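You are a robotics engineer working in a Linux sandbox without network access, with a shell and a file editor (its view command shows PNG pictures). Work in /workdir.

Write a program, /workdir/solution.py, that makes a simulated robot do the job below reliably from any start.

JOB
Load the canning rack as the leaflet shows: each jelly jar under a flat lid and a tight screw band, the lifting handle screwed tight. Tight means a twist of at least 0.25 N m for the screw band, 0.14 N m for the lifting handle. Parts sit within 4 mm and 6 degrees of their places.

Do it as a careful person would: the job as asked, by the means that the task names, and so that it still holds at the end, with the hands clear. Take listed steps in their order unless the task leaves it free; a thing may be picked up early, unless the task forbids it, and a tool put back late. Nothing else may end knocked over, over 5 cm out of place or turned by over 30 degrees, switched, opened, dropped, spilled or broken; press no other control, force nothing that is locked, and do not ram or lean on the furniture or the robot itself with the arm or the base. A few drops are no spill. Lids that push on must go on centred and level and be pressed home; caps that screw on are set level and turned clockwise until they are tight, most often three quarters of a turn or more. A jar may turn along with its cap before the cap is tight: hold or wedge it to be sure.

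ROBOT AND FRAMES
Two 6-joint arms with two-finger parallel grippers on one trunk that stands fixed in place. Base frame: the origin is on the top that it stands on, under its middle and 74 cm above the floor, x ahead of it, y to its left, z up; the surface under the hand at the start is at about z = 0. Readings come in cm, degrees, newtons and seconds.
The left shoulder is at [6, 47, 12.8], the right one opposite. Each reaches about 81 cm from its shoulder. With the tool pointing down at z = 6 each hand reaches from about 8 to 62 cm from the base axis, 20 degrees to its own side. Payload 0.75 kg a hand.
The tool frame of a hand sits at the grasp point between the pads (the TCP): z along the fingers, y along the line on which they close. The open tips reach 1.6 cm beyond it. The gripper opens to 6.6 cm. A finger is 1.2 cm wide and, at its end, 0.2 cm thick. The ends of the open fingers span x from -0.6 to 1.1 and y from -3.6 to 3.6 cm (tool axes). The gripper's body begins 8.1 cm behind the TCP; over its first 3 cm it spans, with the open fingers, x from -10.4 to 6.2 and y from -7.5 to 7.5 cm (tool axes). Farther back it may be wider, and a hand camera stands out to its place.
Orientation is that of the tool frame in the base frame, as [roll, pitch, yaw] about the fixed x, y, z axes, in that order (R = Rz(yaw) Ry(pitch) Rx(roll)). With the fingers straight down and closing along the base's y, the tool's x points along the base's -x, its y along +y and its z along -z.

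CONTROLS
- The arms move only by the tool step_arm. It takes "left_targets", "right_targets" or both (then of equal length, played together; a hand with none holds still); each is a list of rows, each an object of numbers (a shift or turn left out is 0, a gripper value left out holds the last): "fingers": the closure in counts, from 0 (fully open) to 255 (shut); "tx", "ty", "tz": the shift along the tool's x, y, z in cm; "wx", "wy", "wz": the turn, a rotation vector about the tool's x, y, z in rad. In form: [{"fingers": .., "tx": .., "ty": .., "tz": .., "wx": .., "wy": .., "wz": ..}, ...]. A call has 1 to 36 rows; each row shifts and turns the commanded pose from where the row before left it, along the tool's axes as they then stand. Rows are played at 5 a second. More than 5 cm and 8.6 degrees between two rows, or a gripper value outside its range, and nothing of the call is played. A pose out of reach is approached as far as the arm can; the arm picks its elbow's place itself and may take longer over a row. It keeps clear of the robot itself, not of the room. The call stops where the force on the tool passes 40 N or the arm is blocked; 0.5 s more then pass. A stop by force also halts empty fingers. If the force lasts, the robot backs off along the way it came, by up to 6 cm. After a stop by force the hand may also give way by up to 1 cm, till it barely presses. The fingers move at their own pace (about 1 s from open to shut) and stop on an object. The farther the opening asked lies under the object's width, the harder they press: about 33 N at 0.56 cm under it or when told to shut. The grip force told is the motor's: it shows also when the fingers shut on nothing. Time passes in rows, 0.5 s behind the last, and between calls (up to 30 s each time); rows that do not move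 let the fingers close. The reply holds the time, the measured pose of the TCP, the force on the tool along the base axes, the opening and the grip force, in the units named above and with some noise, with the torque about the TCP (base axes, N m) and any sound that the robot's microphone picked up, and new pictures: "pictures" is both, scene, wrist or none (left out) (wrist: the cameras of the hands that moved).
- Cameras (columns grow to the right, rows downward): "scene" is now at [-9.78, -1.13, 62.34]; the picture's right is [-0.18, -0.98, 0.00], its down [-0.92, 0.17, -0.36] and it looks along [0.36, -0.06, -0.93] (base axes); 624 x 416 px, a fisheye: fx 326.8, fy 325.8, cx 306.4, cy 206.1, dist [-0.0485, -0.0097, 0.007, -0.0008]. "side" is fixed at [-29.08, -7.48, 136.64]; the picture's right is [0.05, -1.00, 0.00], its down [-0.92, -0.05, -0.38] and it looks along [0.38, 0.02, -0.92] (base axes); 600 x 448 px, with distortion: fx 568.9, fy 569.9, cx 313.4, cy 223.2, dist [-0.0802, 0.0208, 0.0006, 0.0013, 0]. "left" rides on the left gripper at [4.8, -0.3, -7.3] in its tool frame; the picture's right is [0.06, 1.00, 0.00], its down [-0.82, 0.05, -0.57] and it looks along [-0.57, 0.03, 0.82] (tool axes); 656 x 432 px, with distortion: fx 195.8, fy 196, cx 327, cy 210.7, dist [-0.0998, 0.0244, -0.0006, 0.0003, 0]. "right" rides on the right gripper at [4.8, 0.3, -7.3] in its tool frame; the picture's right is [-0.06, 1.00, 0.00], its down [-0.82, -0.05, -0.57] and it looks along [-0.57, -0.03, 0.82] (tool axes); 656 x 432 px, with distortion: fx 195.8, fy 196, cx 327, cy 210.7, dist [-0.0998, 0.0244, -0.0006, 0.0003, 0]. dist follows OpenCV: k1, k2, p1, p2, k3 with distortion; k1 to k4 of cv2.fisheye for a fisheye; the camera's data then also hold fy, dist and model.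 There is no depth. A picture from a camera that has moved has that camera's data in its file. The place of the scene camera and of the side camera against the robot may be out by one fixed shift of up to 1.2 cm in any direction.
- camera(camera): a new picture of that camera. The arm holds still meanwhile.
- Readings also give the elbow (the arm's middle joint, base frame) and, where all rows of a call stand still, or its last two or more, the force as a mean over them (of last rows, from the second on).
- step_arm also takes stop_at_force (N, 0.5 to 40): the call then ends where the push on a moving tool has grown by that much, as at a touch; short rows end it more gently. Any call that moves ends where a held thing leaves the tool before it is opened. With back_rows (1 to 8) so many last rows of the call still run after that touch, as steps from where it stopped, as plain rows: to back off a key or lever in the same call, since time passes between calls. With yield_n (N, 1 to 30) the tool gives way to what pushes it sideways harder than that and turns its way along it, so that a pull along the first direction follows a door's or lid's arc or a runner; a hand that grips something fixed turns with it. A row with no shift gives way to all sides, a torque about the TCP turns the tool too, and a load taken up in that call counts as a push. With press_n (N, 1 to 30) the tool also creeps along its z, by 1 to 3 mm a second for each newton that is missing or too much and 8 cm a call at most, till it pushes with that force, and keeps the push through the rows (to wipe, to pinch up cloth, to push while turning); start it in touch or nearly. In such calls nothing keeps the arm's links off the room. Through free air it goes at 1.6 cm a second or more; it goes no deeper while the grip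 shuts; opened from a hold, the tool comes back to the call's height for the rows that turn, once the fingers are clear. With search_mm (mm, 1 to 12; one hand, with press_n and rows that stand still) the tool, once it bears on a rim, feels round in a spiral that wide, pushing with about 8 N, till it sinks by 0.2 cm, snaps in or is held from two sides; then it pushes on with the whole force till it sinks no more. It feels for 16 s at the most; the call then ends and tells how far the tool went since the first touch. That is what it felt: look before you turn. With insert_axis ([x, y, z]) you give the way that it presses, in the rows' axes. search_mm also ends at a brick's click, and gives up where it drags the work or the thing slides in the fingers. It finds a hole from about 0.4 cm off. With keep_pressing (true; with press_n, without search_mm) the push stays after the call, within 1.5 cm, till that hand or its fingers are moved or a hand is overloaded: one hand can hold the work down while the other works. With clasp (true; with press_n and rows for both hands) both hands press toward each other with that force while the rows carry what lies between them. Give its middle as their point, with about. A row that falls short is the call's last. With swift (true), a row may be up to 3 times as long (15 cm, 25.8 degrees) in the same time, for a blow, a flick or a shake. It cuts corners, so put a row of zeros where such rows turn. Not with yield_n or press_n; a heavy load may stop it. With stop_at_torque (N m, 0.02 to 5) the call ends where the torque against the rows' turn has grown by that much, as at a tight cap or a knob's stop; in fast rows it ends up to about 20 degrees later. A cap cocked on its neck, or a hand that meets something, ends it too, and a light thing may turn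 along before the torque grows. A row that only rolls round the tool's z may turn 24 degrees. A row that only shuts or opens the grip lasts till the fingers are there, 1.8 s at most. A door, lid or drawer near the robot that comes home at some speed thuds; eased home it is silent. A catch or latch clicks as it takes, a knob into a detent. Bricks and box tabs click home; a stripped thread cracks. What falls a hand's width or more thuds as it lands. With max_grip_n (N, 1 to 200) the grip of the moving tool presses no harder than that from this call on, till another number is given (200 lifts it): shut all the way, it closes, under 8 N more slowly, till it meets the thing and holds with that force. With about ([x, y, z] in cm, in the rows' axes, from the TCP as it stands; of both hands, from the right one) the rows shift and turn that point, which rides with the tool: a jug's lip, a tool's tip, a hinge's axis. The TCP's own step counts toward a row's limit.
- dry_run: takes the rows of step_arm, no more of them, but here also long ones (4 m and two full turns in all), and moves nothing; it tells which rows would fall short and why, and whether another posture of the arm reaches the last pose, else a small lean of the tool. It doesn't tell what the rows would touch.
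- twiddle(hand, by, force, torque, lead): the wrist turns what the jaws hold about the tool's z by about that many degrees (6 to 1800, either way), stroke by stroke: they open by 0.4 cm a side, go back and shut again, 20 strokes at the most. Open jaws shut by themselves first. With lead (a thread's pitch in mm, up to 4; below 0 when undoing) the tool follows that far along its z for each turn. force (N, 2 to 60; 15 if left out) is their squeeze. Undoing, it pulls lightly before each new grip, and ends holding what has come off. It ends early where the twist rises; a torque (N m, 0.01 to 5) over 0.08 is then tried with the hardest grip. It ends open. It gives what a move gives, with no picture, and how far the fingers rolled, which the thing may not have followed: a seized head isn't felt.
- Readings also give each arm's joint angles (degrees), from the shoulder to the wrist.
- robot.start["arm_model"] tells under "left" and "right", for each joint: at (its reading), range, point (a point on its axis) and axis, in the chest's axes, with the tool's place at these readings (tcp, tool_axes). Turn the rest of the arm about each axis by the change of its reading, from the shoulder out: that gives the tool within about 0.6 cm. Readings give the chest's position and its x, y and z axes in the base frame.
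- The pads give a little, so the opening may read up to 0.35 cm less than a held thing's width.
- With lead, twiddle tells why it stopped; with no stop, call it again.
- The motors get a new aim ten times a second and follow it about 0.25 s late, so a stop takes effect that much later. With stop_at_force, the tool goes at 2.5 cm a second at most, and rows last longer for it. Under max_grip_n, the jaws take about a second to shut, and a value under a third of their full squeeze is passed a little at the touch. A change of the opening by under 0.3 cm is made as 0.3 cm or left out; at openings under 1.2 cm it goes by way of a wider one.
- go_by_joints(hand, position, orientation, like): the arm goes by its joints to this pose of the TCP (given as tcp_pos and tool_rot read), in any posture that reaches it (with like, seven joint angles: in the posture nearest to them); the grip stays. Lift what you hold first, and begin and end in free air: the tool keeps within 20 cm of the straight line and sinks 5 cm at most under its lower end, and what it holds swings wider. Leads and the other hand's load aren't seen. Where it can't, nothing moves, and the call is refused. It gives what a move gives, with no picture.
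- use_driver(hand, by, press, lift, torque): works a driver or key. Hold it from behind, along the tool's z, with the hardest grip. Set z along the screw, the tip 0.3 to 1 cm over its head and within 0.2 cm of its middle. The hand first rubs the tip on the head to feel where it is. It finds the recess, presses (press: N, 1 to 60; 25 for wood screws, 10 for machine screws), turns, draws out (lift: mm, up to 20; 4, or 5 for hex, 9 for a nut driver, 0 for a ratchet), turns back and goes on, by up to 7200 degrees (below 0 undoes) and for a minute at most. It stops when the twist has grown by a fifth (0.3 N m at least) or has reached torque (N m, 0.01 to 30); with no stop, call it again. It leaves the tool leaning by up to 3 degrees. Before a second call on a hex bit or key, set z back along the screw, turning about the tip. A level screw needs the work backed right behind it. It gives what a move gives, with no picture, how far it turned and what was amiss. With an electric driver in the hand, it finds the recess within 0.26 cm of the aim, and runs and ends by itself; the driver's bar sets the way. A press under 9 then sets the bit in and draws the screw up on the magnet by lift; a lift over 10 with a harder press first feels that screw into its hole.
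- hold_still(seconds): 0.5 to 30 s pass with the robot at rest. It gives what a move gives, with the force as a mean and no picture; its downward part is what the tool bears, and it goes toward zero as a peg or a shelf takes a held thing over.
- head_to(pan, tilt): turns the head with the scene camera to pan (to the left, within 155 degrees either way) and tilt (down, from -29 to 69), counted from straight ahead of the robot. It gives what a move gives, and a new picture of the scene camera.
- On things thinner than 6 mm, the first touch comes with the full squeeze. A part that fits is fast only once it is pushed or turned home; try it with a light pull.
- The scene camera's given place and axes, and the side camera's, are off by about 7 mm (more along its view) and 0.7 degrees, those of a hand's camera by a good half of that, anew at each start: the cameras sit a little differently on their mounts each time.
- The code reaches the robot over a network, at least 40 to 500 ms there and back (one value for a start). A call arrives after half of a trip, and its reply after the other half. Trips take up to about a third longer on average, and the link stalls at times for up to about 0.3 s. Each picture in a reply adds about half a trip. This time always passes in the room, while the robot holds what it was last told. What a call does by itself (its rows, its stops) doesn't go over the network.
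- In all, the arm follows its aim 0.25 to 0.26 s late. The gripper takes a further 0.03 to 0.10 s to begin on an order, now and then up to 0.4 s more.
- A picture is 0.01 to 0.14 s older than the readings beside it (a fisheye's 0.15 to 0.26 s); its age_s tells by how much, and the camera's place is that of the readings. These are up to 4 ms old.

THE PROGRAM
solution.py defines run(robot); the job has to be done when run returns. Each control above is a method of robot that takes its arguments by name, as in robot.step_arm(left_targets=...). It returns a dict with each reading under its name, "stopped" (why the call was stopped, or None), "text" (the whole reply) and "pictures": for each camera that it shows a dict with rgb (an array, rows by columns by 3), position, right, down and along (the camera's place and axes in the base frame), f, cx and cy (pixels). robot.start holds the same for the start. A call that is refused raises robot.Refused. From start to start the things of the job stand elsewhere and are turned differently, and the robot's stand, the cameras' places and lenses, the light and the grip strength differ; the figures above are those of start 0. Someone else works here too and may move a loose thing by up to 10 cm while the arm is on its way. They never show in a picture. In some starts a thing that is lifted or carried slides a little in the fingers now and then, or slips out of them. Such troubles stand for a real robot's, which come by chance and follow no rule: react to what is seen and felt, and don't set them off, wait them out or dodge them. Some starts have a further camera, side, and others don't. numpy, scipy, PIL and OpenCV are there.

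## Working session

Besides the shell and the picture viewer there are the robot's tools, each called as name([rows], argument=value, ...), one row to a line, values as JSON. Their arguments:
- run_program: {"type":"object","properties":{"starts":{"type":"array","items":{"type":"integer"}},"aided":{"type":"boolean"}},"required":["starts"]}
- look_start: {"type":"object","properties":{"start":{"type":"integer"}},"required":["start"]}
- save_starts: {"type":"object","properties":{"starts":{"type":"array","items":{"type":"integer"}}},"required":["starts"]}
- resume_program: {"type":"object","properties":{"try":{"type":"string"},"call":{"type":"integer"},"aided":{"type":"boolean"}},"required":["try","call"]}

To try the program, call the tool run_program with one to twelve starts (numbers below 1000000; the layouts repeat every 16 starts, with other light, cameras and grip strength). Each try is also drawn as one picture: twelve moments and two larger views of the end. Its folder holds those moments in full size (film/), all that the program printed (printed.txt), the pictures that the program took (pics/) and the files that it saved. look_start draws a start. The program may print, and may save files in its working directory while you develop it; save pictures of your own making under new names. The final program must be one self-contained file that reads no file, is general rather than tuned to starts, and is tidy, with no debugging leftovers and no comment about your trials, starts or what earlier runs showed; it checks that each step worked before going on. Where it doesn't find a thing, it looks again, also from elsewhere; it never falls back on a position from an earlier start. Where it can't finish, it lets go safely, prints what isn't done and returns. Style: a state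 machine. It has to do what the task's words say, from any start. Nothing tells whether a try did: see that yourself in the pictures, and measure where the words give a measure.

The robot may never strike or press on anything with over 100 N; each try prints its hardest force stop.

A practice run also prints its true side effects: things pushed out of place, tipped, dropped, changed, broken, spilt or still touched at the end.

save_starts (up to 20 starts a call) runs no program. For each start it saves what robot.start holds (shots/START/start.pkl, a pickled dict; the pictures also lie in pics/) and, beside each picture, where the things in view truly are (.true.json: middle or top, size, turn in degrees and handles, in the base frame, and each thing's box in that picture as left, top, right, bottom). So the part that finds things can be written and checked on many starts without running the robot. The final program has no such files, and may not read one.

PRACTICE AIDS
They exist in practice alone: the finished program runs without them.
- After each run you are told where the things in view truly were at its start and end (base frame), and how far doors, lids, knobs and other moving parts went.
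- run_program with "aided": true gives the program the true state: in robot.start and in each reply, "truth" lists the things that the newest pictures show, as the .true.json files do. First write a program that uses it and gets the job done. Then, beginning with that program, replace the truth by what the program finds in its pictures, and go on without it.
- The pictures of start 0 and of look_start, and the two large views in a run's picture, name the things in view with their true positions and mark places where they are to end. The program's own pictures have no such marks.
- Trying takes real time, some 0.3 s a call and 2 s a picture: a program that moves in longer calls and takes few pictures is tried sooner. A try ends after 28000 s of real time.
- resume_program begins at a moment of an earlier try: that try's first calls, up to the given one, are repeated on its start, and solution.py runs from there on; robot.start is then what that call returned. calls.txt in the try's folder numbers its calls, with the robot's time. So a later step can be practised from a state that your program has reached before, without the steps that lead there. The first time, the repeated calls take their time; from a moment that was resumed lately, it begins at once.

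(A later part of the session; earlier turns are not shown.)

```bash
cd /workdir; cat src/f_job.py
```

```text
# ---------------------------------------------------------------- the job

class Job:
    """The state machine: each state is a method that returns the next state."""

    def __init__(self, robot):
        self.robot = robot
        self.calibration = Calibration()
        self.arms = [Arm(robot, side, self.calibration) for side in ("left", "right")]
        self.room = Room(self.calibration, self.arms)
        self.calibrated, self.tight, self.rounds = set(), {}, Counter()
        self.arm = self.thing = self.number = self.unchecked = self.last_seen = None
        self.troubles = self.fumbles = self.searches = self.progress = self.idle = 0
        self.state = self.survey

    def step(self):
        try:
            self.state = self.state()
        except Exception as trouble:
            print(f"{self.state.__name__}: {trouble}")
            self.troubles, self.idle = self.troubles + 1, self.idle + 3
            self.room.mishaps += [arm.model.tool(arm.goal) for arm in self.arms]
            if self.thing is not None:
                self.room.upset.add(self.thing.kind)
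                self.last_seen = self.arm.p if self.arm.load is None else self.arm.load.carried(self.arm.p, self.arm.R).middle
            self.state = self.recover
        self.idle += 1
        if len(self.room.racked) + len(self.tight) > self.progress:
            self.progress, self.idle, self.searches = len(self.room.racked) + len(self.tight), 0, 0
            self.room.mishaps.clear()
        if self.state and self.idle > PATIENCE:
            self.state = self.give_up

    # ------------------------------------------------------------ getting about

    def other(self, arm):
        return self.arms[arm is self.arms[0]]

    def nearest(self, point):
        return min(self.arms, key=lambda arm: gap(arm.shoulder, point))

    def cruising_height(self, arm):
        depth = TIP if arm.load is None else max(TIP, -(outline_of(arm.load) @ arm.R[2]).min())
        return self.room.ceiling() + 1.5 + depth

    def room_along(self, arm, path):
        other, poses = self.other(arm), [arm.model.tool(q) for q in path]
        tree = cKDTree(arm_shape(other, other.p, other.R))
        between = min(tree.query(arm_shape(arm, *pose), distance_upper_bound=5)[0].min() for pose in poses)
        return min(self.room.clearance(arm, poses, load=arm.load), between - 1)

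    def detours(self, arm, p, R):
        """Ways to a pose by way of a higher one nearer the shoulder."""
        ends = (arm.p, arm.R), (p, R)
        bearings = [share * arm.bearing(end) for share in (1, 0.7) for end in (p, arm.p)]
        for radius, height, bearing, (end, turned) in product((35, 27, 20), (26, 36), bearings, ends):
            way = arm.swing(arm.polar(bearing, radius, height), rot_z(bearing - arm.bearing(end)) @ turned)
            if np.all(way[-1] > JOINT_LOW - 0.05) and np.all(way[-1] < JOINT_HIGH + 0.05):
                yield way + arm.swing(p, R, way[-1])

    def clearest(self, arm, ways, p, R):
        """The first of some ways to a pose, or of the detours, that has room enough, or else the one with the most."""
        best = -0.5, None
        for way in chain(ways, self.detours(arm, p, R)):
            room = self.room_along(arm, way)
            if room > min(1.4, self.room_along(arm, way[:1] + way[-1:]) - 0.3) and room > 0:
                return way
            best = max(best, (room, way), key=lambda option: option[0])
        if best[1] is None:
            raise Trouble(f"the {arm.side} hand finds no clear way")
        return best[1]

    def rise(self, arm, height):
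        above = at_height(arm.p, height)
        if arm.p[2] < height - 0.5:
            arm.move(above, arm.eased(above, arm.R))

    def travel(self, arm, p, R):
        """Takes a hand that points down up, over everything and down to a pose."""
        height = self.cruising_height(arm)
        self.rise(arm, height)
        over = at_height(p, max(p[2], height))
        R_over, detour = arm.eased(over, R), []
        for end, turned in ((arm.p, arm.R), (over, R)):
            point = arm.polar(arm.bearing(end), 30, max(end[2], 16))
            detour += arm.arc(point, turned, detour[-1] if detour else None)
        path = self.clearest(arm, [arm.arc(over, R_over), detour + arm.arc(over, R_over, detour[-1])], over, R_over)
        arm.follow(path + (arm.line(p, arm.eased(p, R), 1.5, path[-1]) if p[2] < over[2] else []))

    def swing(self, arm, p, R):
        """Changes between upright and slanting poses."""
        arm.follow(self.clearest(arm, [arm.swing(p, R)], p, R))

    def park(self, arm):
        p, R = arm.polar(0, 28, 22), facing(0)
        if lean(-arm.R[:, 2]) > 42 * DEG or abs(arm.q[3]) > 60 * DEG:
            self.rise(arm, 16)
            self.swing(arm, p, R)
        elif np.linalg.norm(arm.p - p) > 2 or angle_between(arm.R, R) > 10 * DEG:
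            self.travel(arm, p, R)

    def take_over(self, arm):
        self.park(self.other(arm))
        self.arm = arm
        return arm

    def withdraw(self, arm, distance, opening=FULL_OPENING):
        """Opens the hand and draws it back along its fingers."""
        arm.release(opening)
        arm.move(arm.p - distance * arm.R[:, 2], arm.R, step=0.8)

    # ------------------------------------------------------------ looking

    def scan(self, point):
        """Looks with the nearest hand for parts round a point of the table."""
        arm = self.take_over(self.nearest(point))
        radius = gap(point, arm.shoulder)
        for bearing, reach in product(arm.bearing(point) * np.array([1, 0.6, 0.3]), radius - np.array([8, 18, 28])):
            p, R = arm.polar(bearing, np.clip(reach, 24, 48), 21), facing(bearing, 25 * DEG * (radius < 28))
            if self.room.clearance(arm, [(p, R)], load=arm.load) > 1.5:
                self.travel(arm, p, R)
                return self.room.refresh(arm.look(), point)
        return []

    def look_round(self, kind, point):
        """Looks at a place from all sides for parts of a kind, however they lie."""
        arm, views = self.take_over(self.nearest(point)), []
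        height, inward = max(14, self.cruising_height(arm)), towards(heading_of([28, 0, 0] - point))
        for turn in np.arange(150, -151, -60) * DEG * np.sign(wrap(arm.heading - arm.bearing(arm.p)) + 1e-9):
            way = towards(arm.bearing(point) + turn)
            for stand in (point - 3 * way + shift * inward for shift in (0, 3, 6, 10)):
                bearing, radius = arm.bearing(stand), gap(stand, arm.shoulder)
                p = arm.polar(bearing, np.clip(radius, 23.5 - 2.5 * np.cos(turn), 57), height)
                R = facing(bearing + np.clip(wrap(heading_of(point + way - p) - bearing), -160 * DEG, 160 * DEG))
                if self.room.clearance(arm, [(p, arm.eased(p, R))], load=arm.load) > 1:
                    self.travel(arm, p, R)
                    views.append(arm.look())
                    break
        if len(views) > 1:
            self.room.examine(views, kind, point, 0.05 * min(self.searches, 3))

    def hints(self, kind):
        """Places where a missing part may be, the likeliest first."""
        rack = self.calibration.rack
        yield from self.room.suspects(kind)
        if kind in self.room.upset:
            yield from [self.last_seen] if self.last_seen is not None else []
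            yield from [rack] + [rack + 8 * towards(self.calibration.rack_turn + turn * DEG) for turn in range(0, 360, 60)]
        for y in (0, 20, 40, 60, -20, -40, -60):
            for x in (2, 21, 40, 56):
                if kind in self.room.missing() and all(gap((x, y), arm.shoulder) > 12 for arm in self.arms):
                    self.scan(np.array([x, y, 0.0]))
                    yield from self.room.suspects(kind)

    def spot_again(self, arm, thing):
        """Measures a loose part where it was last seen; None if it is no longer there."""
        seen = self.room.refresh(arm.look(), thing.middle)
        return next((other for other in seen if other.kind is thing.kind and gap(other.middle, thing.middle) < 4), None)

    def view_place(self, arm, number):
        """Looks at a place of the rack from its outer side, so that nothing held hides it; also tells if the rack was seen."""
        def awkwardness(heading):
            beside = at_height(target + 4.5 * towards(heading), height)
            return 3 * (not arm.reaches(beside, facing(heading))) - min(gap(beside, self.calibration.rack), 10)

        target, height = self.room.place(number), self.cruising_height(arm) + 1.5
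        for heading in sorted(arm.bearing(target) + np.array([160, -160, 120, -120, 80, -80, 40, -40, 0]) * DEG, key=awkwardness)[:6]:
            p, R = at_height(self.room.place(number) + 4.5 * towards(heading), height), facing(heading)
            if self.room.clearance(arm, [(p, arm.eased(p, R))], load=arm.load) > 1:
                self.travel(arm, p, R)
                view = arm.look()
                self.calibration.loosen_rack(0.15, 0.5 * DEG)
                yield view, arm.check_rack(view)

    def see_part(self, arm, kind, number):
        """Measures a part in the rack and notes where it is; None if it isn't there."""
        for tries, (view, _) in enumerate(islice(self.view_place(arm, number), 3)):
            guess = Thing(kind, at_height(self.room.place(number), (TOUCH_Z[kind] + SEAT_Z[kind]) / 2))
            thing = measure(view, guess, spread=1.0 + 0.6 * tries)
            if thing is not None and (kind is LID or gap(thing.p, guess.p) < 0.7):
                self.room.record(number, thing)
                return thing
        return None

    def see_load(self, arm, view):
        if not arm.still_holds():
            raise Trouble(f"the {arm.load.kind.name} has left the fingers")
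        arm.load = measure_held(view, arm.load, arm.p, arm.R)

    # ------------------------------------------------------------ gripping and setting down

    def grip(self, arm, kind, p, R, width, slack=0.5):
        """Lines the hand up with a grip, goes in along the fingers and closes them."""
        arm.settle(p - R[:, 2] * ((p - arm.p) @ R[:, 2]), R, across=0.12, along=0.5)
        if arm.creep(p, R, R[:, 2], step=0.6) > slack:
            raise Trouble(f"the fingers met something at the {kind.name}")
        arm.close_on(kind, width)

    def lift(self, arm, thing):
        """Takes up a part that has just been gripped, and so drawn between the fingers."""
        load = thing.relative(arm.p, arm.R)
        crosswise = abs(load.axis[1]) < 0.7
        arm.load = posed_at(load.kind, load.middle * [1, 0, 1], unit(load.axis * [crosswise, not crosswise, crosswise]))
        self.fumbles = 0
        arm.move(arm.p + 2 * UP, arm.R, step=0.7)

    def set_down(self, arm, point, heading, entry):
        """Lowers the load onto point, lined up from the height entry on; if it catches, a little to either side."""
        self.travel(arm, *pose_for(arm.load, at_height(point, entry + 1.5), heading))
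        for aim in [point, *(point + 0.2 * CIRCLE[[0, 6, 3, 9]])]:
            if arm.load.kind is not LID:
                self.see_load(arm, arm.look())
            p, R = pose_for(arm.load, at_height(aim, entry + 0.5), heading)
            arm.move(p, R, step=0.5)
            arm.settle(p, R)
            if arm.creep(*pose_for(arm.load, aim - 0.1 * UP, heading), -UP, step=0.45) < 0.5:
                return
            arm.move(p + UP, R, step=0.5)
        raise Trouble(f"the {arm.load.kind.name} does not come down")

    def let_go(self, arm, kind):
        self.withdraw(arm, kind.height - kind.grip + TIP + 1)

    def wind_back(self, arm, kind, axis):
        """Grips a part that is being screwed on anew, crosswise to the last grip so as to centre it."""
        arm.release(min(kind.width + 1.5, FULL_OPENING))
        for roll in (270 * DEG, 0):
            arm.settle(at_height(axis, SEAT_Z[kind] + kind.grip + 0.2), facing(arm.heading), across=0.17, along=0.25)
            if roll:
                arm.relax()
                arm.roll_to(max(arm.aim[5] - roll, JOINT_LOW[5]))
        arm.close_on(kind, kind.width)

    # ------------------------------------------------------------ states: taking stock

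    def survey(self):
        """Finds the rack, the loose parts and what else stands about, with the arms out of the way."""
        for arm in sorted(self.arms, key=lambda arm: -arm.sign * arm.p[1]):
            self.park(arm)
        scene = View(self.robot.head_to(pan=(0, 12, -12)[self.troubles % 3], tilt=62)["pictures"]["scene"])
        rack, ready = find_rack(scene), len(self.calibrated) == 2
        if rack is None and not ready:
            raise Trouble("the rack is not to be seen")
        if rack is not None and gap(rack, self.calibration.rack) > 4:
            self.calibration.put_rack(rack)
        elif rack is not None and ready:
            scene.p += self.calibration.rack - rack
        self.room.survey(scene)
        if not ready:
            return self.calibrate
        return self.search if self.room.missing() else self.choose

    def calibrate(self):
        """Lets each hand look at the rack's holes and at its own fingers."""
        for arm in sorted(set(self.arms) - self.calibrated, key=lambda arm: gap(arm.shoulder, self.calibration.rack)):
            self.take_over(arm)
            views, sightings = [], 0
            for short, aside, z, turn, pitch in CALIBRATION_POSES:
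                rack = self.calibration.rack
                bearing = arm.bearing(rack)
                p = arm.polar(bearing, min(gap(rack, arm.shoulder), 52) - short, z) + aside * towards(bearing + np.pi / 2)
                self.travel(arm, p, facing(bearing + turn * DEG, pitch * DEG))
                views.append(arm.look())
                sightings += arm.check_rack(views[-1])
                if sightings >= 4 and arm.model.add_fingers(views, arm.opening):
                    self.calibrated.add(arm)
                    break
            else:
                raise Trouble(f"the {arm.side} hand does not see the rack well")
        return self.survey

    def search(self):
        """Looks with the hand cameras for the parts that the survey has missed."""
        for kind in self.room.missing():
            tried = []
            for point in self.hints(kind):
                if kind in self.room.missing() and all(gap(point, other) > 4 for other in tried):
                    tried.append(point)
                    self.look_round(kind, point)
        if self.room.missing():
            self.searches += 1
            self.room.upset.update(self.room.missing())
            self.room.phantoms.clear()
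        return self.choose

    def inspect(self):
        """Checks the place of the rack that was last worked on."""
        kind, number = self.unchecked
        holder = next((arm for arm in self.arms if arm.load is not None), None)
        seen = self.see_part(self.take_over(holder or self.nearest(self.room.place(number))), kind, number)
< truncated lines 293-356 >
...r kind in self.room.upset):
            return self.examine
        if self.thing.astray or not able:
            return self.fetch_anyhow
        place = self.room.place(self.number)
        self.take_over(min(able, key=lambda arm: (arm not in setters[column], gap(arm.shoulder, place))))
        return self.fetch

    def examine(self):
        """Finds out exactly how the chosen part lies."""
        self.look_round(self.thing.kind, self.thing.middle)
        return self.lost_sight(self.thing)

    def lost_sight(self, thing):
        """The state to go on with after a part was not found where it was thought to be."""
        if thing in self.room.things:
            self.room.things.remove(thing)
        if all(gap(thing.middle, other.middle) > 4 for other in self.room.loose(thing.kind)):
            self.room.phantoms.append(thing)
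            self.room.mishaps.append((self.arm.p, self.arm.R))
        return self.survey if self.room.missing() else self.choose

    # ------------------------------------------------------------ states: carrying

    def draw_rack(self):
        """Slides the empty rack, by its stud, to where the hands reach all its places."""
        arm, shift = self.take_over(self.nearest(self.calibration.rack)), self.room.plan_shift()
        above = at_height(self.calibration.rack, self.cruising_height(arm) + 3)
        R = arm.eased(above, facing(arm.bearing(above)))
        self.travel(arm, above, R)
        if not arm.check_rack(arm.look()):
            raise Trouble("the rack is not to be seen")
        p = at_height(self.calibration.rack, RACK.grip - PAD_Z) - R @ [RACK.offset, 0, PAD_Z]
        arm.set_fingers(opening_for(RACK.width))
        arm.move(entry_of(RACK, p, R), R, step=1.0)
        self.grip(arm, RACK, p, R, RACK.width)
        arm.move(p + shift, R, step=0.5)
        self.calibration.put_rack(self.calibration.rack + shift)
        self.withdraw(arm, 10, opening_for(RACK.width))
        arm.release()
        arm.check_rack(arm.look())
        return self.survey

    def fetch(self):
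        """Picks up the chosen part, after seeing it twice in the same place."""
        arm, thing, liked = self.arm, self.thing, 0.0
        for looks in range(6):
            pose = self.room.plan_grip(arm, thing, liked) if not thing.astray else None
            if pose is None:
                return self.choose
            entry, liked = entry_of(thing.kind, *pose), wrap(heading_of(-pose[1][:, 0]) - arm.bearing(thing.p))
            if looks > 1 and gap(entry, arm.p) < 0.8 and angle_between(pose[1], arm.R) < 5 * DEG:
                break
            height = entry[2] if looks else max(entry[2] + 2, self.cruising_height(arm))
            self.travel(arm, at_height(entry, height), pose[1])
            before, thing = thing, self.spot_again(arm, thing)
            if thing is None:
                return self.lost_sight(before)
        else:
            raise Trouble(f"the hand does not get over the {thing.kind.name}")
        self.room.things.remove(thing)
        self.grip(arm, thing.kind, *pose, thing.kind.width)
        self.lift(arm, thing)
        arm.load.p[2] += max(TIP - arm.load.p[2], 0) * (thing.kind is LID)
        return self.deliver

    def deliver(self):
        """Decides where the held part goes."""
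        arm, kind = self.arm, self.arm.load.kind
        if self.number not in self.room.empty(kind):
            self.number = self.room.empty(kind)[0]
        if lean(-arm.load.axis) > 32 * DEG:
            return self.lay_down
        askew = lean(-arm.load.axis) > (4 if kind in SCREWED else 12) * DEG
        early = any(self.room.empty(other) for other in LEAFLET_ORDER[:LEAFLET_ORDER.index(kind)])
        if askew or early or self.fumbles > 1 or arm not in self.setters(kind, self.number):
            return self.relay
        return self.put_in_rack

    def taker(self, arm):
        """The hand that is to rack the part that arm holds."""
        return arm if arm in self.setters(arm.load.kind, self.number) else self.other(arm)

    def relay(self):
        """Sets the part down where the hand that is to rack it can take it straight from above."""
        arm, kind = self.arm, self.arm.load.kind
        plan = self.room.plan_relay(arm, self.taker(arm))
        if plan is None:
            raise Trouble(f"there is no room to pass the {kind.name} on")
        spot, heading = plan
        self.set_down(arm, spot.p, heading, 0.3)
        self.room.things.append(spot)
        self.let_go(arm, kind)
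        return self.choose

    def put_in_rack(self):
        """Sets the held part on its place in the rack, after a fresh look at that place."""
        arm, kind, number = self.arm, self.arm.load.kind, self.number
        below = BELOW.get(kind)
        for view, rack_seen in self.view_place(arm, number):
            self.see_load(arm, view)
            seen = below and measure(view, self.room.part(below, number))
            if seen or (rack_seen and not below):
                break
        else:
            self.unchecked = below and (below, number)
            raise Trouble(f"the place for the {kind.name} is not to be seen")
        point = at_height(seen.p if below else self.room.place(number), TOUCH_Z[kind])
        if below:
            self.room.record(number, seen)
        if kind is BAND and rack_seen:
            point = (point + at_height(self.room.part(JAR, number).p, TOUCH_Z[kind])) / 2
        liked = 160 * DEG if kind in SCREWED else wrap(arm.heading - arm.bearing(point))
        plan = self.room.plan_heading(arm, arm.load, point, liked, spare=-0.5)
        if plan is None:
            raise Trouble(f"the place for the {kind.name} is out of reach")
        self.unchecked = kind, number
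        self.set_down(arm, point, plan[1], {JAR: CUP_Z, HANDLE: STUD_Z}.get(kind, TOUCH_Z[LID] + 0.3))
        self.room.record(number, Thing(kind, point))
        arm.load = None
        if kind in SCREWED:
            return self.screw_band if kind is BAND else self.screw_handle
        self.let_go(arm, kind)
        return self.choose

    def fetch_anyhow(self):
        """Picks up a part that is astray or hard to get at, after seeing that it is still there."""
        thing = self.thing
        plan = self.room.plan_any_grip(thing)
        if plan is None:
            thing.looks = 1
            raise Trouble(f"the {thing.kind.name} cannot be gripped where it is")
        arm, p, R, width = plan
        above, entry = approach(thing, p, R)
        self.rise(self.take_over(arm), 17)
        self.swing(arm, above, arm.eased(above, R))
        arm.set_fingers(opening_for(width))
        arm.move(entry, R, step=1.0)
        seen = shifted(self.room.screen(arm.look()), thing, spread=0.5)
        if seen.score < 0.35:
            arm.release()
            self.park(arm)
            return self.lost_sight(thing)
        self.room.things.remove(thing)
        shift = (seen.p - thing.p) * (seen.score > 0.7)
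        self.grip(arm, thing.kind, p + shift, R, width, slack=0.7)
        self.lift(arm, thing.moved(thing.middle + shift, thing.axis))
        return self.lay_down

    def lay_down(self):
        """Lays the held part on a free spot as upright as the hand allows, to be taken from above after that."""
        arm = self.arm
        plan = self.room.plan_laying(arm, self.taker(arm)) or self.room.plan_laying(arm, arm)
        if plan is None:
            raise Trouble(f"there is no room to lay the {arm.load.kind.name} down")
        (spot, heading), tilt = plan, laying(arm.load)[0]
        p, R = laid(arm.load, spot.p, heading)
        self.rise(arm, 17)
        self.swing(arm, p + 9 * UP, R)
        arm.move(p + 3 * UP, R)
        if arm.load.kind is HANDLE and not tilt:
            self.see_load(arm, arm.look())
            p, R = laid(arm.load, spot.p, heading)
        arm.move(p + 1.2 * UP, R)
        arm.settle(p + 1.2 * UP, R, across=0.15)
        arm.creep(p - 0.5 * UP * (tilt not in TOPPLING), R, -UP, step=0.3)
        spot.astray = tilt > 0
        self.room.things.append(spot)
        self.room.mishaps += [(p, R)] * (tilt >= 90)
        self.withdraw(arm, 6)
        self.park(arm)
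        return self.choose

    # ------------------------------------------------------------ states: screwing

    def take_hold(self):
        """Grips a band or the handle in the rack again, with the wrist wound back."""
        arm, kind = self.take_over(self.nearest(self.thing.p)), self.thing.kind
        self.unchecked = kind, self.number
        plan = self.room.plan_heading(arm, hold_of(kind), self.thing.p, liked=160 * DEG, spare=-0.5)
        if plan is None:
            raise Trouble(f"the {kind.name} in the rack cannot be gripped")
        p, R = pose_for(hold_of(kind), self.thing.p, plan[1])
        self.travel(arm, entry_of(kind, p, R), R)
        self.grip(arm, kind, p, R, kind.width)
        return self.screw_band if kind is BAND else self.screw_handle

    def screw_band(self):
        """Runs a band down its thread with one hand, pressing so that the jar does not turn along."""
        arm, axis = self.arm, self.room.part(BAND, self.number).p
        self.rounds[self.number] += 1
        for stroke in range(3):
            if stroke:
                self.wind_back(arm, BAND, axis)
            for roll in np.linspace(arm.aim[5], JOINT_HIGH[5], 4)[1:]:
                arm.screw(axis, roll, 7.0)
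        self.withdraw(arm, 2.5)
        return self.choose

    def tighten_band(self):
        """One hand holds the jar while the other twists its band tight."""
        number = self.number
        self.unchecked = BAND, number
        band = self.see_part(self.take_over(self.nearest(self.room.place(number))), BAND, number)
        plan = band and self.room.plan_two_hands(band.p)
        if plan is None:
            raise Trouble("there is no way to hold the jar and its band")
        (holder, *hold), (turner, heading, elevation) = plan
        point, slips = at_height(band.p, TURN_Z), 0
        self.park(self.arm)
        self.reach_in(holder, JAR, *side_pose(at_height(band.p, HOLD_Z), *hold))
        self.reach_in(turner, BAND, *side_pose(point, heading + SWEEP, elevation))
        for sweeps in range(MAX_SWEEPS):
            if sweeps:
                turner.release()
                back = heading + np.linspace(-SWEEP, SWEEP, 4)[1:]
                turner.follow([turner.model.joints(*side_pose(point, turn, elevation)) for turn in back])
                self.grip(turner, BAND, *side_pose(point, heading + SWEEP, elevation), BAND.width)
            held, turned = self.twist_against(holder, turner, point, heading, elevation)
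            slips += held + turned > 0.8 * (HOLDER_TWIST + TURNER_TWIST)
            if (held > HOLDER_TWIST and turned > TURNER_TWIST) or slips == 3:
                self.tight[BAND, number] = held
                break
        for arm in (turner, holder):
            self.withdraw(arm, 6)
            self.park(arm)
        if (BAND, number) not in self.tight:
            raise Trouble("the band does not get tight")
        return self.choose

    def reach_in(self, arm, kind, p, R):
        high, behind, near, _ = way_in(p, R)
        self.swing(arm, *high)
        arm.move(*behind)
        arm.move(*near, step=1.0)
        self.grip(arm, kind, p, R, kind.width)

    def twist_against(self, holder, turner, point, heading, elevation):
        """One short sweep of the turning hand; the greatest twists that the two hands then feel against each other."""
        twists = []
        for turn in np.linspace(SWEEP, -SWEEP, 7)[1:]:
            holder.read(turner.follow([turner.model.joints(*side_pose(point, heading + turn, elevation))], 2, free=False))
            twists.append((-holder.twist, turner.twist))
            if -holder.twist > HOLDER_TWIST and turner.twist > TURNER_TWIST:
                return twists[-1]
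        return max(twists, key=sum)

    def screw_handle(self):
        """Screws the handle onto the stud till the twist rises, then pressing so that the rack does not turn along."""
        arm, axis, stiff = self.arm, self.room.place(STUD), 0
        for _ in range(MAX_HANDLE_STEPS):
            slid = arm.p[2] < SEAT_Z[HANDLE] + HANDLE.grip - 0.7
            if slid or arm.aim[5] > JOINT_HIGH[5] - 3 * DEG:
                self.wind_back(arm, HANDLE, axis)
            roll = min(arm.aim[5] + (7 if stiff else 14) * DEG, JOINT_HIGH[5])
            arm.screw(axis, roll, (FIRM_PRESS + stiff) * arm.squeeze / FULL_SQUEEZE if stiff else LIGHT_PRESS)
            stiff = stiff + 1 if arm.twist > 0.6 * HANDLE_TWIST else 0
            if arm.twist > HANDLE_TWIST or (stiff > 3 and arm.twist > 0.75 * HANDLE_TWIST):
                self.tight[HANDLE, STUD] = arm.twist
                self.withdraw(arm, 3.5)
                return self.choose
            if stiff > 5:
                break
        raise Trouble("the handle does not get tight")

    # ------------------------------------------------------------ states: ending, well or not

    def recover(self):
        """Frees the hands that carry nothing, then starts again from a fresh look at the table."""
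        for arm in sorted(self.arms, key=lambda arm: -arm.p[2]):
            arm.relax()
            if arm.load is not None and arm.still_holds():
                self.fumbles += 1
            elif arm.p[2] < self.room.ceiling() + TIP + 1 or arm.opening < FULL_OPENING - 0.3:
                self.withdraw(arm, 6 if lean(-arm.R[:, 2]) > 12 * DEG else 3)
                self.park(arm)
        return self.survey

    def finish(self):
        for arm in self.arms:
            self.park(arm)
        twists = ", ".join(f"{kind.name} {twist:.2f}" for (kind, _), twist in self.tight.items())
        print(f"The rack is loaded. Twists felt, in N m: {twists}.")

    def give_up(self):
        """Sets down what is held, clears the hands and tells what is left to do."""
        for arm in self.arms:
            for step in (self.set_aside, self.clear_hand):
                try:
                    step(arm)
                except Exception as trouble:
                    print(f"give_up: {trouble}")
        for kind in LEAFLET_ORDER:
            if self.room.empty(kind) or self.slack(kind):
                print(f"Not done: {kind.name}s: {len(self.room.empty(kind))} not in place, {len(self.slack(kind))} not tight.")

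    def set_aside(self, arm):
        """Lowers a load, as it is held, onto a free spot of the table."""
        for spot in self.room.free_spots(arm.load.kind, [arm])[:1] if arm.load else ():
            self.park(arm)
            R = facing(arm.bearing(spot.p))
            p = at_height(spot.p, -(outline_of(arm.load) @ R[2]).min())
            self.travel(arm, p + 1.5 * UP, R)
            arm.creep(p - 0.3 * UP, R, -UP, step=0.4)

    def clear_hand(self, arm):
        self.withdraw(arm, 4)
        self.park(arm)


def run(robot):
    job = Job(robot)
    while job.state:
        job.step()
```

```bash
cd /workdir; sed -n 288,360p src/f_job.py
```

```text
    def inspect(self):
        """Checks the place of the rack that was last worked on."""
        kind, number = self.unchecked
        holder = next((arm for arm in self.arms if arm.load is not None), None)
        seen = self.see_part(self.take_over(holder or self.nearest(self.room.place(number))), kind, number)
        self.unchecked, self.number = None, number
        if seen is None:
            self.tight.pop((kind, number), None)
            self.thing = self.room.racked.pop((kind, number), None)
            if self.thing is not None:
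                raise Trouble(f"the {kind.name} is not in its place")
        elif kind is LID and gap(seen.p, self.room.part(JAR, number).p) > 0.33:
            del self.room.racked[kind, number]
            seen.astray = True
            self.room.update([seen], [])
        elif seen.p[2] > SEAT_Z[kind] + 0.25:
            self.tight.pop((kind, number), None)
        return self.choose

    # ------------------------------------------------------------ states: what to do next

    def choose(self):
        """Picks the next step in the leaflet's order."""
        if self.unchecked:
            return self.inspect
        if self.room.plan_shift() is not None and not any(arm.load for arm in self.arms):
            return self.draw_rack
        for arm in self.arms:
            if arm.load is not None:
                self.take_over(arm)
                return self.deliver
        for kind in LEAFLET_ORDER:
            slack = [number for number in self.slack(kind) if (kind, number) in self.room.racked]
            for number in slack:
                self.thing, self.number = self.room.part(kind, number), number
                if kind is HANDLE or (self.thing.p[2] > SEAT_Z[BAND] + 0.17 and self.rounds[number] < 2):
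                    return self.take_hold
            if self.room.empty(kind):
                return self.assign(kind)
            if slack:
                self.number = slack[self.troubles % len(slack)]
                return self.tighten_band
        return self.finish

    def slack(self, kind):
        """The places where a part of this kind is yet to be screwed tight."""
        return [number for number in kind.places if kind in SCREWED and (kind, number) not in self.tight]

    def setters(self, kind, number):
        """The arms that can set a part on a place of the rack."""
        target = Thing(kind, at_height(self.room.place(number), TOUCH_Z[kind]))
        able = [arm for arm in self.arms if self.room.can_grip(arm, target)]
        return able or [self.nearest(target.p)]

    def assign(self, kind):
        """Pairs a loose part with an empty place, so that few parts have to change hands."""
        things, empty = self.room.loose(kind), self.room.empty(kind)
        if not things:
            raise Trouble(f"no {kind.name} is to be seen")
        things = [thing for thing in things if thing.astray] or things
        takers = [[arm for arm in self.arms if self.room.can_grip(arm, thing, spare=0)] for thing in things]
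        setters = [self.setters(kind, number) for number in empty]
        cost = np.array([[gap(thing.p, self.calibration.rack) + (0 if set(take) & set(put) else 100 if take else 1000)
                          for put in setters] for thing, take in zip(things, takers)])
        pairs = zip(*linear_sum_assignment(cost))
        row, column = min(pairs, key=lambda pair: cost[pair] - 150 * (len(takers[pair[0]]) == 2))
        self.thing, self.number = things[row], empty[column]
        able = takers[row] or [arm for arm in self.arms if self.room.plan_grip(arm, self.thing)]
        if self.thing.looks < 2 and (self.thing.astray or not able or kind in self.room.upset):
            return self.examine
        if self.thing.astray or not able:
            return self.fetch_anyhow
        place = self.room.place(self.number)
```

```bash
cd /workdir; cat src/c_vision.py
```

```text
# ---------------------------------------------------------------- finding the parts

def ramp(value, low, high):
    return np.clip((value - low) / (high - low), 0, 1)


class Colours:
    """How much each pixel of a picture looks like each material, judged against the green of the table."""

    def __init__(self, rgb):
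        log = np.log(cv2.GaussianBlur(rgb, (0, 0), 0.7) + 4)
        tones = np.dstack([log[..., 1], log[..., 0] - log[..., 1], log[..., 2] - log[..., 1]])
        green = (tones[..., 1:].max(axis=2) < -0.03) & (tones[..., 1:].sum(axis=2) < -0.26) & (rgb[..., 1] > 50)
        light, red, blue = np.moveaxis(tones - np.median(tones[green] if green.any() else tones[0], axis=0), 2, 0)
        self.log = np.log(rgb + 25)
        grey = self.log.mean(axis=2, keepdims=True)
        self.sharp = 2 * (self.log - grey) + grey - cv2.GaussianBlur(grey, (0, 0), 1.8)[..., None]
        self.light, self.warmth = np.ascontiguousarray(light), red - blue
        self.purple = ramp(np.minimum(red, blue), 0.35, 0.55)
        self.gold = ramp(-blue - 0.9 * np.maximum(red, 0), 0.0, 0.12) * ramp(red, 0.04, 0.14) * ramp(light, -1.9, -1.5)
        self.wood = ramp(red, 0.25, 0.35) * ramp(-blue, 0.05, 0.15) * (1 - self.gold)
        self.black = ramp(-light, 0.8, 1.4) * (1 - self.purple)
        self.metal = ramp(blue + 0.5 * red, 0.07, 0.14) * ramp(-red, -0.35, -0.25) * (1 - self.black)
        self.paper = self.metal * ramp(light, 0.0, 0.15)
        self.table = 1 - np.max([self.purple, self.gold, self.wood, self.black, self.metal], axis=0)
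        self.of = {JAR: ramp(red, 0.1, 0.18) * ramp(blue, 0.06, 0.13) * ramp(-light, 0.2, 0.5), BAND: self.gold,
                   LID: 1 - self.purple - self.gold - self.wood, HANDLE: self.black}

    @cached_property
    def plain(self):
        """Where no small dark spot, like a hole of the rack, is near."""
        grey = cv2.GaussianBlur(self.log[..., 1], (0, 0), 1.6)
        xx, xy, yy = (cv2.Sobel(grey, -1, *order, scale=1 / 4) for order in ((2, 0), (1, 1), (0, 2)))
        return 1 - cv2.dilate(ramp(xx + yy - np.hypot(xx - yy, 2 * xy), 0.03, 0.06), np.ones((9, 9)))

    @cached_property
    def slopes(self):
        smooth = cv2.GaussianBlur(self.sharp, (0, 0), 0.8)
        return [cv2.Sobel(smooth, -1, *order, scale=1 / 8) for order in ((1, 0), (0, 1))]


def ring_mean(plan, image, inner, outer):
    """The mean of an image over a ring round each point of a plan; what is unseen counts a little against it."""
    reach = int(outer / plan.step)
    radius = np.hypot(*np.mgrid[-reach:reach + 1, -reach:reach + 1]) * plan.step
    ring = ((radius >= inner) & (radius <= outer)).astype(np.float32)
    seen = plan.seen.astype(np.float32)
    total, weight = (cv2.filter2D(layer, -1, ring / ring.sum(), borderType=cv2.BORDER_CONSTANT)
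                     for layer in (plan.draw(image) * seen, seen))
    return total / np.maximum(weight, 0.65)


def summits(plan, score, least):
    """The places of a plan where score is highest for some way round, the best first."""
    score = cv2.GaussianBlur(score, (0, 0), 1.0)
    found = []
    tops = np.argwhere((score == ndimage.maximum_filter(score, 9)) & (score > least))
    for index in sorted(tops, key=lambda index: -score[tuple(index)]):
        if all(gap(plan.point(index), other) > 4 for other, _ in found):
            found.append((plan.point(index), float(score[tuple(index)])))
    return found


def find_rack(view):
    """The middle of the rack in a view of the whole table, or None."""
    plan, colours = Plan(view, np.array([32, 0, PLATE_Z]), np.array([36, 50]), 0.4), view.colours
    inside = ring_mean(plan, 1 - colours.table - colours.wood, 0, PLATE_R)
    around = ring_mean(plan, colours.table, PLATE_R + 0.6, PLATE_R + 2.2)
    found = summits(plan, inside * around * np.all(np.abs(plan.xy - [32, 0]) < [20, 33], axis=2), 0.3)
    return at_height(found[0][0], 0) if found else None


def find_scenery(view, rack):
    """Upright cylinders (x, y, radius, top) over the lid board and the leaning leaflet."""
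    plan = Plan(view, np.array([35, 0, 0.0]), np.array([45, 66]), 0.5)
    wood = ndimage.binary_opening(ring_mean(plan, view.colours.wood, 0, 1.0) > 0.4, iterations=2)
    columns = [(*point, 1.5, BOARD_Z) for point in plan.xy[::3, ::3][wood[::3, ::3]]]
    white = (plan.draw(view.colours.paper) > 0.5) & (np.linalg.norm(plan.xy - rack[:2], axis=2) > PLATE_R + 0.5)
    paper = cv2.morphologyEx(white.astype(np.uint8), cv2.MORPH_CLOSE, np.ones((5, 5), np.uint8))
    paper = ndimage.binary_fill_holes(np.pad(paper, ((0, 1), (0, 0)), constant_values=1))[:-1]
    paper = cv2.morphologyEx(paper.astype(np.uint8), cv2.MORPH_OPEN, np.ones((15, 15), np.uint8))
    foot = np.array([plan.xy[line.argmax(), k] for k, line in enumerate(paper.T) if line.any()]).reshape(-1, 2)
    foot = foot[(foot[:, 0] > 25) & (foot[:, 0] < 64) & (np.abs(foot[:, 1]) < 55)]
    if len(foot) > 30:
        slope = np.median((foot[20:, 0] - foot[:-20, 0]) / (foot[20:, 1] - foot[:-20, 1]))
        offset = np.median(foot[:, 0] - slope * foot[:, 1])
        margin = np.abs(plan.xy[..., 0] - slope * plan.xy[..., 1] - offset - 1.5) < 1.5
        runs, _ = ndimage.label(ndimage.binary_closing((white & margin).any(axis=0), iterations=9))
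        along = plan.xy[0, runs == np.argmax(np.bincount(runs, runs > 0)), 1]
        for y in np.linspace(along[0], along[-1], len(along) // 4 + 2):
            columns += [(offset + slope * y + back, y - slope * back, 1.8, top) for back, top in LEAFLET_SLOPE]
    return columns


def handle_score(view, knob, axes):
    """For each axis, how well a rod and a flange stand out from the table behind a knob."""
    along = np.r_[-3.0, -2.2, 0.3, 0.6, np.arange(1.2, 8.3, 0.5)][:, None]
    width = np.where(along < 1, 1.1, 0.35)
    points = knob + axes[:, None] * (along - KNOB_Z)
    aside = unit(np.cross(axes, knob - view.p))[:, None]
    log = view.colours.log
    left, right = (view.sample(log, view.project(points + side * aside * (width + 1.1))) for side in (-1, 1))
    middle = np.array([view.sample(log, view.project(points + side * aside * width)) for side in np.linspace(-1, 1, 5)])
    contrast = np.minimum(*(np.linalg.norm(middle - beside, axis=3) for beside in (left, right))).max(axis=0)
    uv, colours = view.project(points), view.colours
    other = view.sample(colours.purple + colours.gold + colours.wood + colours.black, uv)
    fits = ramp(contrast - 0.3 * np.linalg.norm(left - right, axis=2), 0.06, 0.25) * (1 - np.minimum(other, 1)) * view.sees(uv)
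    return fits[:, 2:].mean(axis=1) - 0.25 * fits[:, :2].mean(axis=1)


def find_handle(view, centre, half):
    """Likely poses of the handle, lying or standing, each with a score."""
    found = []
    for z, axes in ((HANDLE.radius, np.array([towards(a) for a in np.arange(0, 360, 2) * DEG])),
                    (KNOB_Z, unit(np.array([[x, y, 1] for x in (-0.03, 0, 0.03) for y in (-0.03, 0, 0.03)])))):
        plan = Plan(view, at_height(centre, z), half, 0.25)
        dark = ring_mean(plan, view.colours.black, 0, 1.35) - ring_mean(plan, view.colours.black, 2.0, 2.8)
        for knob, darkness in summits(plan, dark, 0.3)[:12]:
            scores = handle_score(view, knob, axes)
            axis = UP if z == KNOB_Z else axes[np.argmax(scores)]
            found.append((Thing(HANDLE, knob - KNOB_Z * axis, axis), float(scores.max() * np.sqrt(darkness))))
    return [(thing, score) for thing, score in found if score > 0.25]


def find_things(view, centre, half):
    """What might be parts on the table round centre, roughly placed."""
    colours, found = view.colours, find_handle(view, centre, half)
    for kind, image, heights, top, inner, outer, least in ((JAR, colours.purple, [0], JELLY_Z, 0, 2.1, 0.1),
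                                                           (BAND, colours.gold, [0], 1.2, 2.05, 2.8, 0.3),
                                                           (LID, colours.metal, LID_RESTS, 0.3, 0, 2.35, 0.2)):
        for z in heights:
            plan = Plan(view, at_height(centre, z + top), half, 0.25)
            beside = colours.metal + colours.black + colours.purple if kind is LID else image
            score = ring_mean(plan, image, inner, outer) - ring_mean(plan, beside, outer + 0.5, outer + 1.3)
            if kind is BAND:
                score -= 0.5 * ring_mean(plan, image, 0, 1.0)
            if kind is LID:
                wood = ring_mean(plan, colours.wood, 2.6, 4.5)
                score += (wood if z else 0.1 - wood) * 0.3 - 0.15 - ring_mean(plan, colours.purple, 0, 4)
            found += [(Thing(kind, at_height(point, z)), value) for point, value in summits(plan, score, least)]
    plan = Plan(view, at_height(centre, JAR.radius), half, 0.25)
    tipped = ring_mean(plan, colours.of[JAR], 0, 2.4) - 2 * ring_mean(plan, colours.of[JAR], 4.8, 5.6)
    found += [(Thing(JAR, at_height(point, 0)), 0.2 * value) for point, value in summits(plan, tipped, 0.2)]
    for thing, score in found:
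        thing.score = score
    return [thing for thing, _ in found if np.all(thing.middle[:2] > TABLE_LOW) and np.all(thing.middle[:2] < TABLE_HIGH)]


def distinct(things):
    """The clearest of parts that are found in the same place."""
    kept = []
    for thing in sorted(things, key=lambda thing: -thing.score):
        if all(gap(thing.middle, other.middle) > 3.5 for other in kept):
            kept.append(thing)
    return kept


# ---------------------------------------------------------------- measuring a part

def contour(thing, eye):
    """Points on the edges that a part shows to an eye, and the directions of those edges."""
    frame = turn_onto(UP, thing.axis)
    eye = frame.T @ (eye - thing.p)
    solids, arcs = TIPPED_JAR if thing.kind is JAR and lean(thing.axis) > 50 * DEG else PROFILES[thing.kind]
    distance, facing_eye = np.hypot(*eye[:2]), heading_of(eye)
    points, directions = [], []

    def circle(radius, z, side=0):
        angles = np.arange(0, 2 * np.pi, 0.28 / radius)
        angles = angles[side * (distance * np.cos(angles - facing_eye) - radius) >= 0]
        points.extend(radius * towards(a) + z * UP for a in angles)
        directions.extend(towards(a + np.pi / 2) for a in angles)

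    for radius, low, high in solids:
        circle(radius, low, 1 if eye[2] > low else -1)
        circle(radius, high, -1 if eye[2] > high else 1)
        for side in (-1, 1) if distance > radius else ():
            edge = radius * towards(facing_eye + side * np.arccos(radius / distance))
            heights = np.arange(low + 0.2, high, min(0.3 * np.linalg.norm(eye - [0, 0, high]) / distance, 2))
            points.extend(edge + z * UP for z in heights)
            directions.extend(UP for _ in heights)
    for arc in arcs:
        circle(*arc)
    points, directions = np.array(points), np.array(directions)
    if len(solids) > 1:
        rays = points[:, None] + unit(eye - points)[:, None] * np.outer([1, -1], np.geomspace(0.1, 12, 30)).reshape(-1, 1)
        off_axis, z = np.hypot(rays[..., 0], rays[..., 1]), rays[..., 2]
        shown = ~np.any([(off_axis < radius - 0.02) & (z > low) & (z < high) for radius, low, high in solids], axis=(0, 2))
        points, directions = (points[shown], directions[shown]) if shown.any() else (points, directions)
    return thing.p + points @ frame.T, directions @ frame.T


class Outline:
    """The edges of a part as a view should show them."""

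    def __init__(self, view, thing):
        self.view, (self.points, directions) = view, contour(thing, view.p)
        self.uv, self.shown = view.project(self.points), view.in_sight(self.points)
        self.normals = unit(view.project(self.points + 0.01 * directions) - self.uv) @ np.array([[0, 1], [-1, 0]])

    def support(self, uv):
        """How clearly the picture has edges that run the same way at these pixels."""
        view, nx, ny = self.view, self.normals[:, :1], self.normals[:, 1:]
        dx, dy = (view.sample(slope, uv) for slope in view.colours.slopes)
        excess = np.linalg.norm(dx * nx + dy * ny, axis=2) - 1.5 * np.linalg.norm(dx * ny - dy * nx, axis=2)
        return np.tanh(np.maximum(excess, 0) / 0.025) * view.sees(uv) * self.shown

    def closeness(self):
        """For each point, how exactly it lies on an edge."""
        offset = strongest_edges(self.view, self.view.colours.sharp, self.uv, self.normals, 3, signed=False)[0]
        return self.support(self.uv[None] + self.normals * offset[:, None])[0] * np.exp(-(offset / 1.0) ** 2)

    def pull(self, reach):
        """A function that tells how far the points, once moved, lie from the edges within reach."""
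        offset, strength = strongest_edges(self.view, self.view.colours.sharp, self.uv, self.normals, reach, signed=False)
        weight = np.tanh(strength / 0.025) * self.shown
        return lambda move: weight * (((self.view.project(move(self.points)) - self.uv) * self.normals).sum(axis=1) - offset)


def fit_outline(views, thing, freedoms):
    """Moves a part till its edges lie on those of the pictures, and scores how many of them do.

    Each freedom is a shift, a turn about the part's middle, and the amounts of it to try first.
    """
    shifts, turns = (np.array([freedom[k] for freedom in freedoms], float) for k in (0, 1))

    def mover(x):
        return lambda points: points + x @ shifts + (points - thing.middle) @ (from_vector(x @ turns) - np.eye(3)).T

    def posed(x):
        return Thing(thing.kind, mover(x)(thing.p), from_vector(x @ turns) @ thing.axis)

    trials, merits = np.stack(np.meshgrid(*(freedom[2] for freedom in freedoms)), -1).reshape(-1, 1, len(freedoms)), 0
    for outline in (Outline(view, thing) for view in views):
        points = outline.points + trials @ shifts + np.cross(trials @ turns, outline.points - thing.middle)
        merits = merits + outline.support(outline.view.project(points)).sum(axis=1)
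    thing = posed(trials[np.argmax(merits), 0])
    for reach in (3, 2, 1.5):
        pulls = [Outline(view, thing).pull(reach) for view in views]
        thing = posed(least_squares(lambda x: np.concatenate([x] + [pull(mover(x)) for pull in pulls]),
                                    np.zeros(len(freedoms)), loss="cauchy", f_scale=0.6).x)
    outlines, aside = [Outline(view, thing) for view in views], np.array([-1.0, 0.0, 1.0])[:, None, None]
    near = sum(outline.support(outline.uv + outline.normals * aside).max(axis=0).sum() for outline in outlines)
    shown = np.concatenate([outline.shown for outline in outlines])
    thing.score, thing.looks = near / max(shown.sum(), 0.6 * len(shown)), len(views)
    return thing


def rings_on(thing, rings):
    """Points on rings (radius, height) round the axis of a part."""
    return thing.p + np.concatenate([radius * CIRCLE + z * UP for radius, z in rings]) @ turn_onto(UP, thing.axis).T


def mean_at(points, views, image_of):
    """The mean of an image of each view's colours over those of some points that the view shows."""
    shown = [view.sample(image_of(view.colours), view.project(points))[view.in_sight(points)] for view in views]
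    return np.concatenate(shown).sum() / max(sum(map(len, shown)), 6)


def colour_share(views, thing):
    return mean_at(rings_on(thing, COLOURED[thing.kind]), views, lambda colours: colours.of[thing.kind])


def confirmed(view, thing, least=0.6):
    """The fitted part if enough of its edges are there and, for a lid or a band, its colour; else None."""
    coloured = thing.kind in (JAR, HANDLE) or colour_share([view], thing) > LEAST_COLOUR[thing.kind]
    return thing if thing.score > least and coloured else None


def shifted(view, thing, spread, free_height=False):
    """A part moved on its level, or also along the line of sight, onto the edges of a picture."""
    none, steps = np.zeros(3), np.arange(-spread, spread + 0.01, 0.1)
    freedoms = [([1, 0, 0], none, steps), ([0, 1, 0], none, steps)]
    if free_height:
        ray = view.p - thing.p - thing.axis * thing.kind.height
        freedoms.append((ray / ray[2], none, [-0.6, -0.3, 0, 0.3, 0.6]))
    return fit_outline([view], thing, freedoms)


def measure(view, thing, spread=1.0):
    """A part in the rack, placed exactly by its edges; None if it isn't there."""
    return confirmed(view, shifted(view, thing, spread, free_height=thing.kind in SCREWED), LEAST_IN_RACK[thing.kind])


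def locate(view, thing):
    """Measures a loose part; a lid is taken to rest at the height that suits its size and the wood round it."""
    def suits(lid):
        wood = view.sample(view.colours.wood, view.project(lid.p + (LID.radius + 0.5) * CIRCLE))
        return lid.score + 0.15 * ((wood.mean() > 0.12) == (lid.p[2] > 0))

    if thing.kind is not LID:
        return confirmed(view, shifted(view, thing, 2.0))
    ray = thing.p - view.p
    lids = (confirmed(view, shifted(view, Thing(LID, thing.p + ray * (z - thing.p[2]) / ray[2]), 2.0)) for z in LID_RESTS)
    return max(filter(None, lids), key=suits, default=None)


def measure_held(view, load, p, R):
    """A part in the fingers of a hand at pose (p, R), in the tool frame; as it was unless it clearly slid."""
    none, steps = np.zeros(3), np.arange(-0.8, 0.81, 0.1)
    freedoms = [(R[:, 0], none, steps), (R[:, 1] / 5, none, [0])]
    if load.kind is not LID:
        freedoms += [(R[:, 2], none, steps[::2]), (none, R[:, 1] / 5, steps[::2]), (none, R[:, 0] / 50, [0])]
    found = confirmed(view, fit_outline([view], load.carried(p, R), freedoms))
    if found is None:
        return load
    found = found.relative(p, R)
    tilted = load.kind is HANDLE or load.kind is JAR and found.axis @ load.axis < np.cos(3 * DEG)
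    axis = unit(found.axis * [1, 0, 1]) if tilted else load.axis
    shift = found.p + found.axis * load.kind.height - load.p - axis * load.kind.height
    return Thing(load.kind, load.p + shift * [1, 0, 1] * ((np.abs(shift) > 0.17) | tilted), axis)


# ---------------------------------------------------------------- a part that lies anyhow

def directions(count):
    """Directions spread evenly over the sphere, from straight up to straight down."""
    z, turn = np.linspace(1, -1, count), np.arange(count) * np.pi * (3 - np.sqrt(5))
    return np.c_[np.sqrt(1 - z * z) * np.cos(turn), np.sqrt(1 - z * z) * np.sin(turn), z]


def gather(views, kind, points, tangents):
    """What several views show at points in space: a layer of edges along each tangent, and one of a kind's colour."""
    layers, count = np.full((len(tangents) + 1, *points.shape[:2]), 0.3, np.float32), 1
    layers[-1] = 0.5
    for view in views:
        dx, dy = view.colours.slopes
        xx, xy, yy = (cv2.GaussianBlur((a * b).sum(axis=2), (0, 0), 1.0) for a, b in ((dx, dx), (dx, dy), (dy, dy)))
        uv, shown = view.project(points), view.in_sight(points)
        even, odd = view.sample(xx - yy, uv), view.sample(2 * xy, uv)
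        turn, strength = np.arctan2(odd, even) / 2, np.tanh(np.hypot(even, odd) ** 0.5 / 0.03) * shown
        across = np.stack([np.cos(turn), np.sin(turn)], -1)
        normals = np.stack([((view.project(points + step) - uv) * across).sum(axis=2) for step in 0.01 * np.eye(3)], -1)
        normals = unit(normals + 1e-9).astype(np.float32)
        for layer, tangent in zip(layers, tangents.astype(np.float32)):
            layer += strength * np.maximum(1 - 6 * (normals @ tangent) ** 2, 0)
        layers[-1] += view.sample(view.colours.of[kind] * (view.colours.plain if kind is LID else 1), uv) * shown
        count = count + shown
    layers /= count.astype(np.float32)
    return layers


def rough_poses(views, kind, centre):
    """The poses round centre in which the edges and the colour of a kind suit the views best."""
    step, size, tangents = 0.3, np.array([50, 50, 36]), directions(120)[:60]
    margin, origin = int(np.hypot(kind.radius, kind.height / 2) / step) + 2, at_height(centre, 0) - step * size * [0.5, 0.5, 0]
    first = np.array([margin, margin, 4])
    grid = origin + step * (np.moveaxis(np.indices(first + size + margin), 0, -1) - first)
    layers = gather(views, kind, grid.reshape(len(grid), -1, 3), tangents).reshape(-1, *grid.shape[:3])
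    best, best_axis = np.zeros(size), np.zeros((*size, 3))

    def summed(points, numbers, low):
        corners = np.round(points / step).astype(int) + first
        total = sum(layers[n, i:i + size[0], j:j + size[1], k + low:k + size[2]] for n, (i, j, k) in zip(numbers, corners))
        return np.pad(total / len(corners), ((0, 0), (0, 0), (low, 0)))

    for axis in directions(400)[:200 if kind is LID else 400]:
        thing = posed_at(kind, np.zeros(3), axis)
        points, ways = (values[::2] for values in contour(thing, 20 * UP))
        rings, low = rings_on(thing, COLOURED[kind])[::2], max(int(-outline_of(thing)[:, 2].min() / step - 1.5), 0)
        score = summed(points, np.abs(ways @ tangents.T).argmax(axis=1), low) * (0.3 + summed(rings, [-1] * len(rings), low))
        best_axis[score > best], best = axis, np.maximum(best, score)
    tops = []
    for top in sorted(np.argwhere(best == ndimage.maximum_filter(best, 5)), key=lambda top: -best[tuple(top)])[:40]:
        if sum(np.linalg.norm(top - other) * step < 3 for other in tops) < 2:
            tops.append(top)
    return [posed_at(kind, origin + step * top, best_axis[tuple(top)]) for top in tops[:8]]


def shows_underside(views, lid):
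    """Whether a lid shows its underside, which is evenly lit, and cream within a rim of metal."""
    disc, rim = (mean_at(rings_on(lid, [(radius, 0.3)]), views, lambda colours: colours.warmth) for radius in (1.75, 2.3))
    points = rings_on(lid, [(radius, 0.3) for radius in (0.5, 1.1, 1.7)])
    lights = [view.sample(view.colours.light, view.project(points))[view.in_sight(points)] for view in views]
    return disc - rim - 0.6 * np.median([light.std() for light in lights if len(light) > 15] or [1]) > -0.023


def merit(views, thing):
    """How well a fitted part explains the views; this also tells its two ends apart."""
    outlines = [Outline(view, thing) for view in views]
    closeness = sum(outline.closeness().sum() for outline in outlines) / max(sum(outline.shown.sum() for outline in outlines), 1)
    hole = mean_at(rings_on(thing, [(1.7, 1.45)]), views, lambda colours: colours.gold) if thing.kind is BAND else 0
    return closeness + 0.3 * (thing.score + colour_share(views, thing) - hole)


def find_anyhow(views, kind, centre, leniency):
    """The parts of a kind that several views show near centre, however they lie."""
    fits, none = [], np.zeros(3)
    for guess in rough_poses(views, kind, centre):
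        ways = turn_onto(UP, guess.axis).T
        freedoms = [(way, none, [-0.2, 0, 0.2]) for way in ways] + [(none, way / 3, [-0.3, 0, 0.3]) for way in ways[:2]]
        fits += [fit_outline(views, thing, freedoms) for thing in [guess] + [guess.flipped()] * (kind is not LID)]
    found = []
    for thing in sorted(fits, key=lambda thing: -merit(views, thing)):
        plain = kind is not LID or mean_at(rings_on(thing, COLOURED[LID]), views, lambda colours: colours.plain) > 0.75
        clear = thing.score > LEAST_EDGES[kind] - leniency and colour_share(views, thing) > LEAST_COLOUR[kind] and plain
        if clear and all(np.linalg.norm(thing.middle - other.middle) > 3 for other in found):
            found.append(thing.flipped() if kind is LID and shows_underside(views, thing) else thing)
    return found
```

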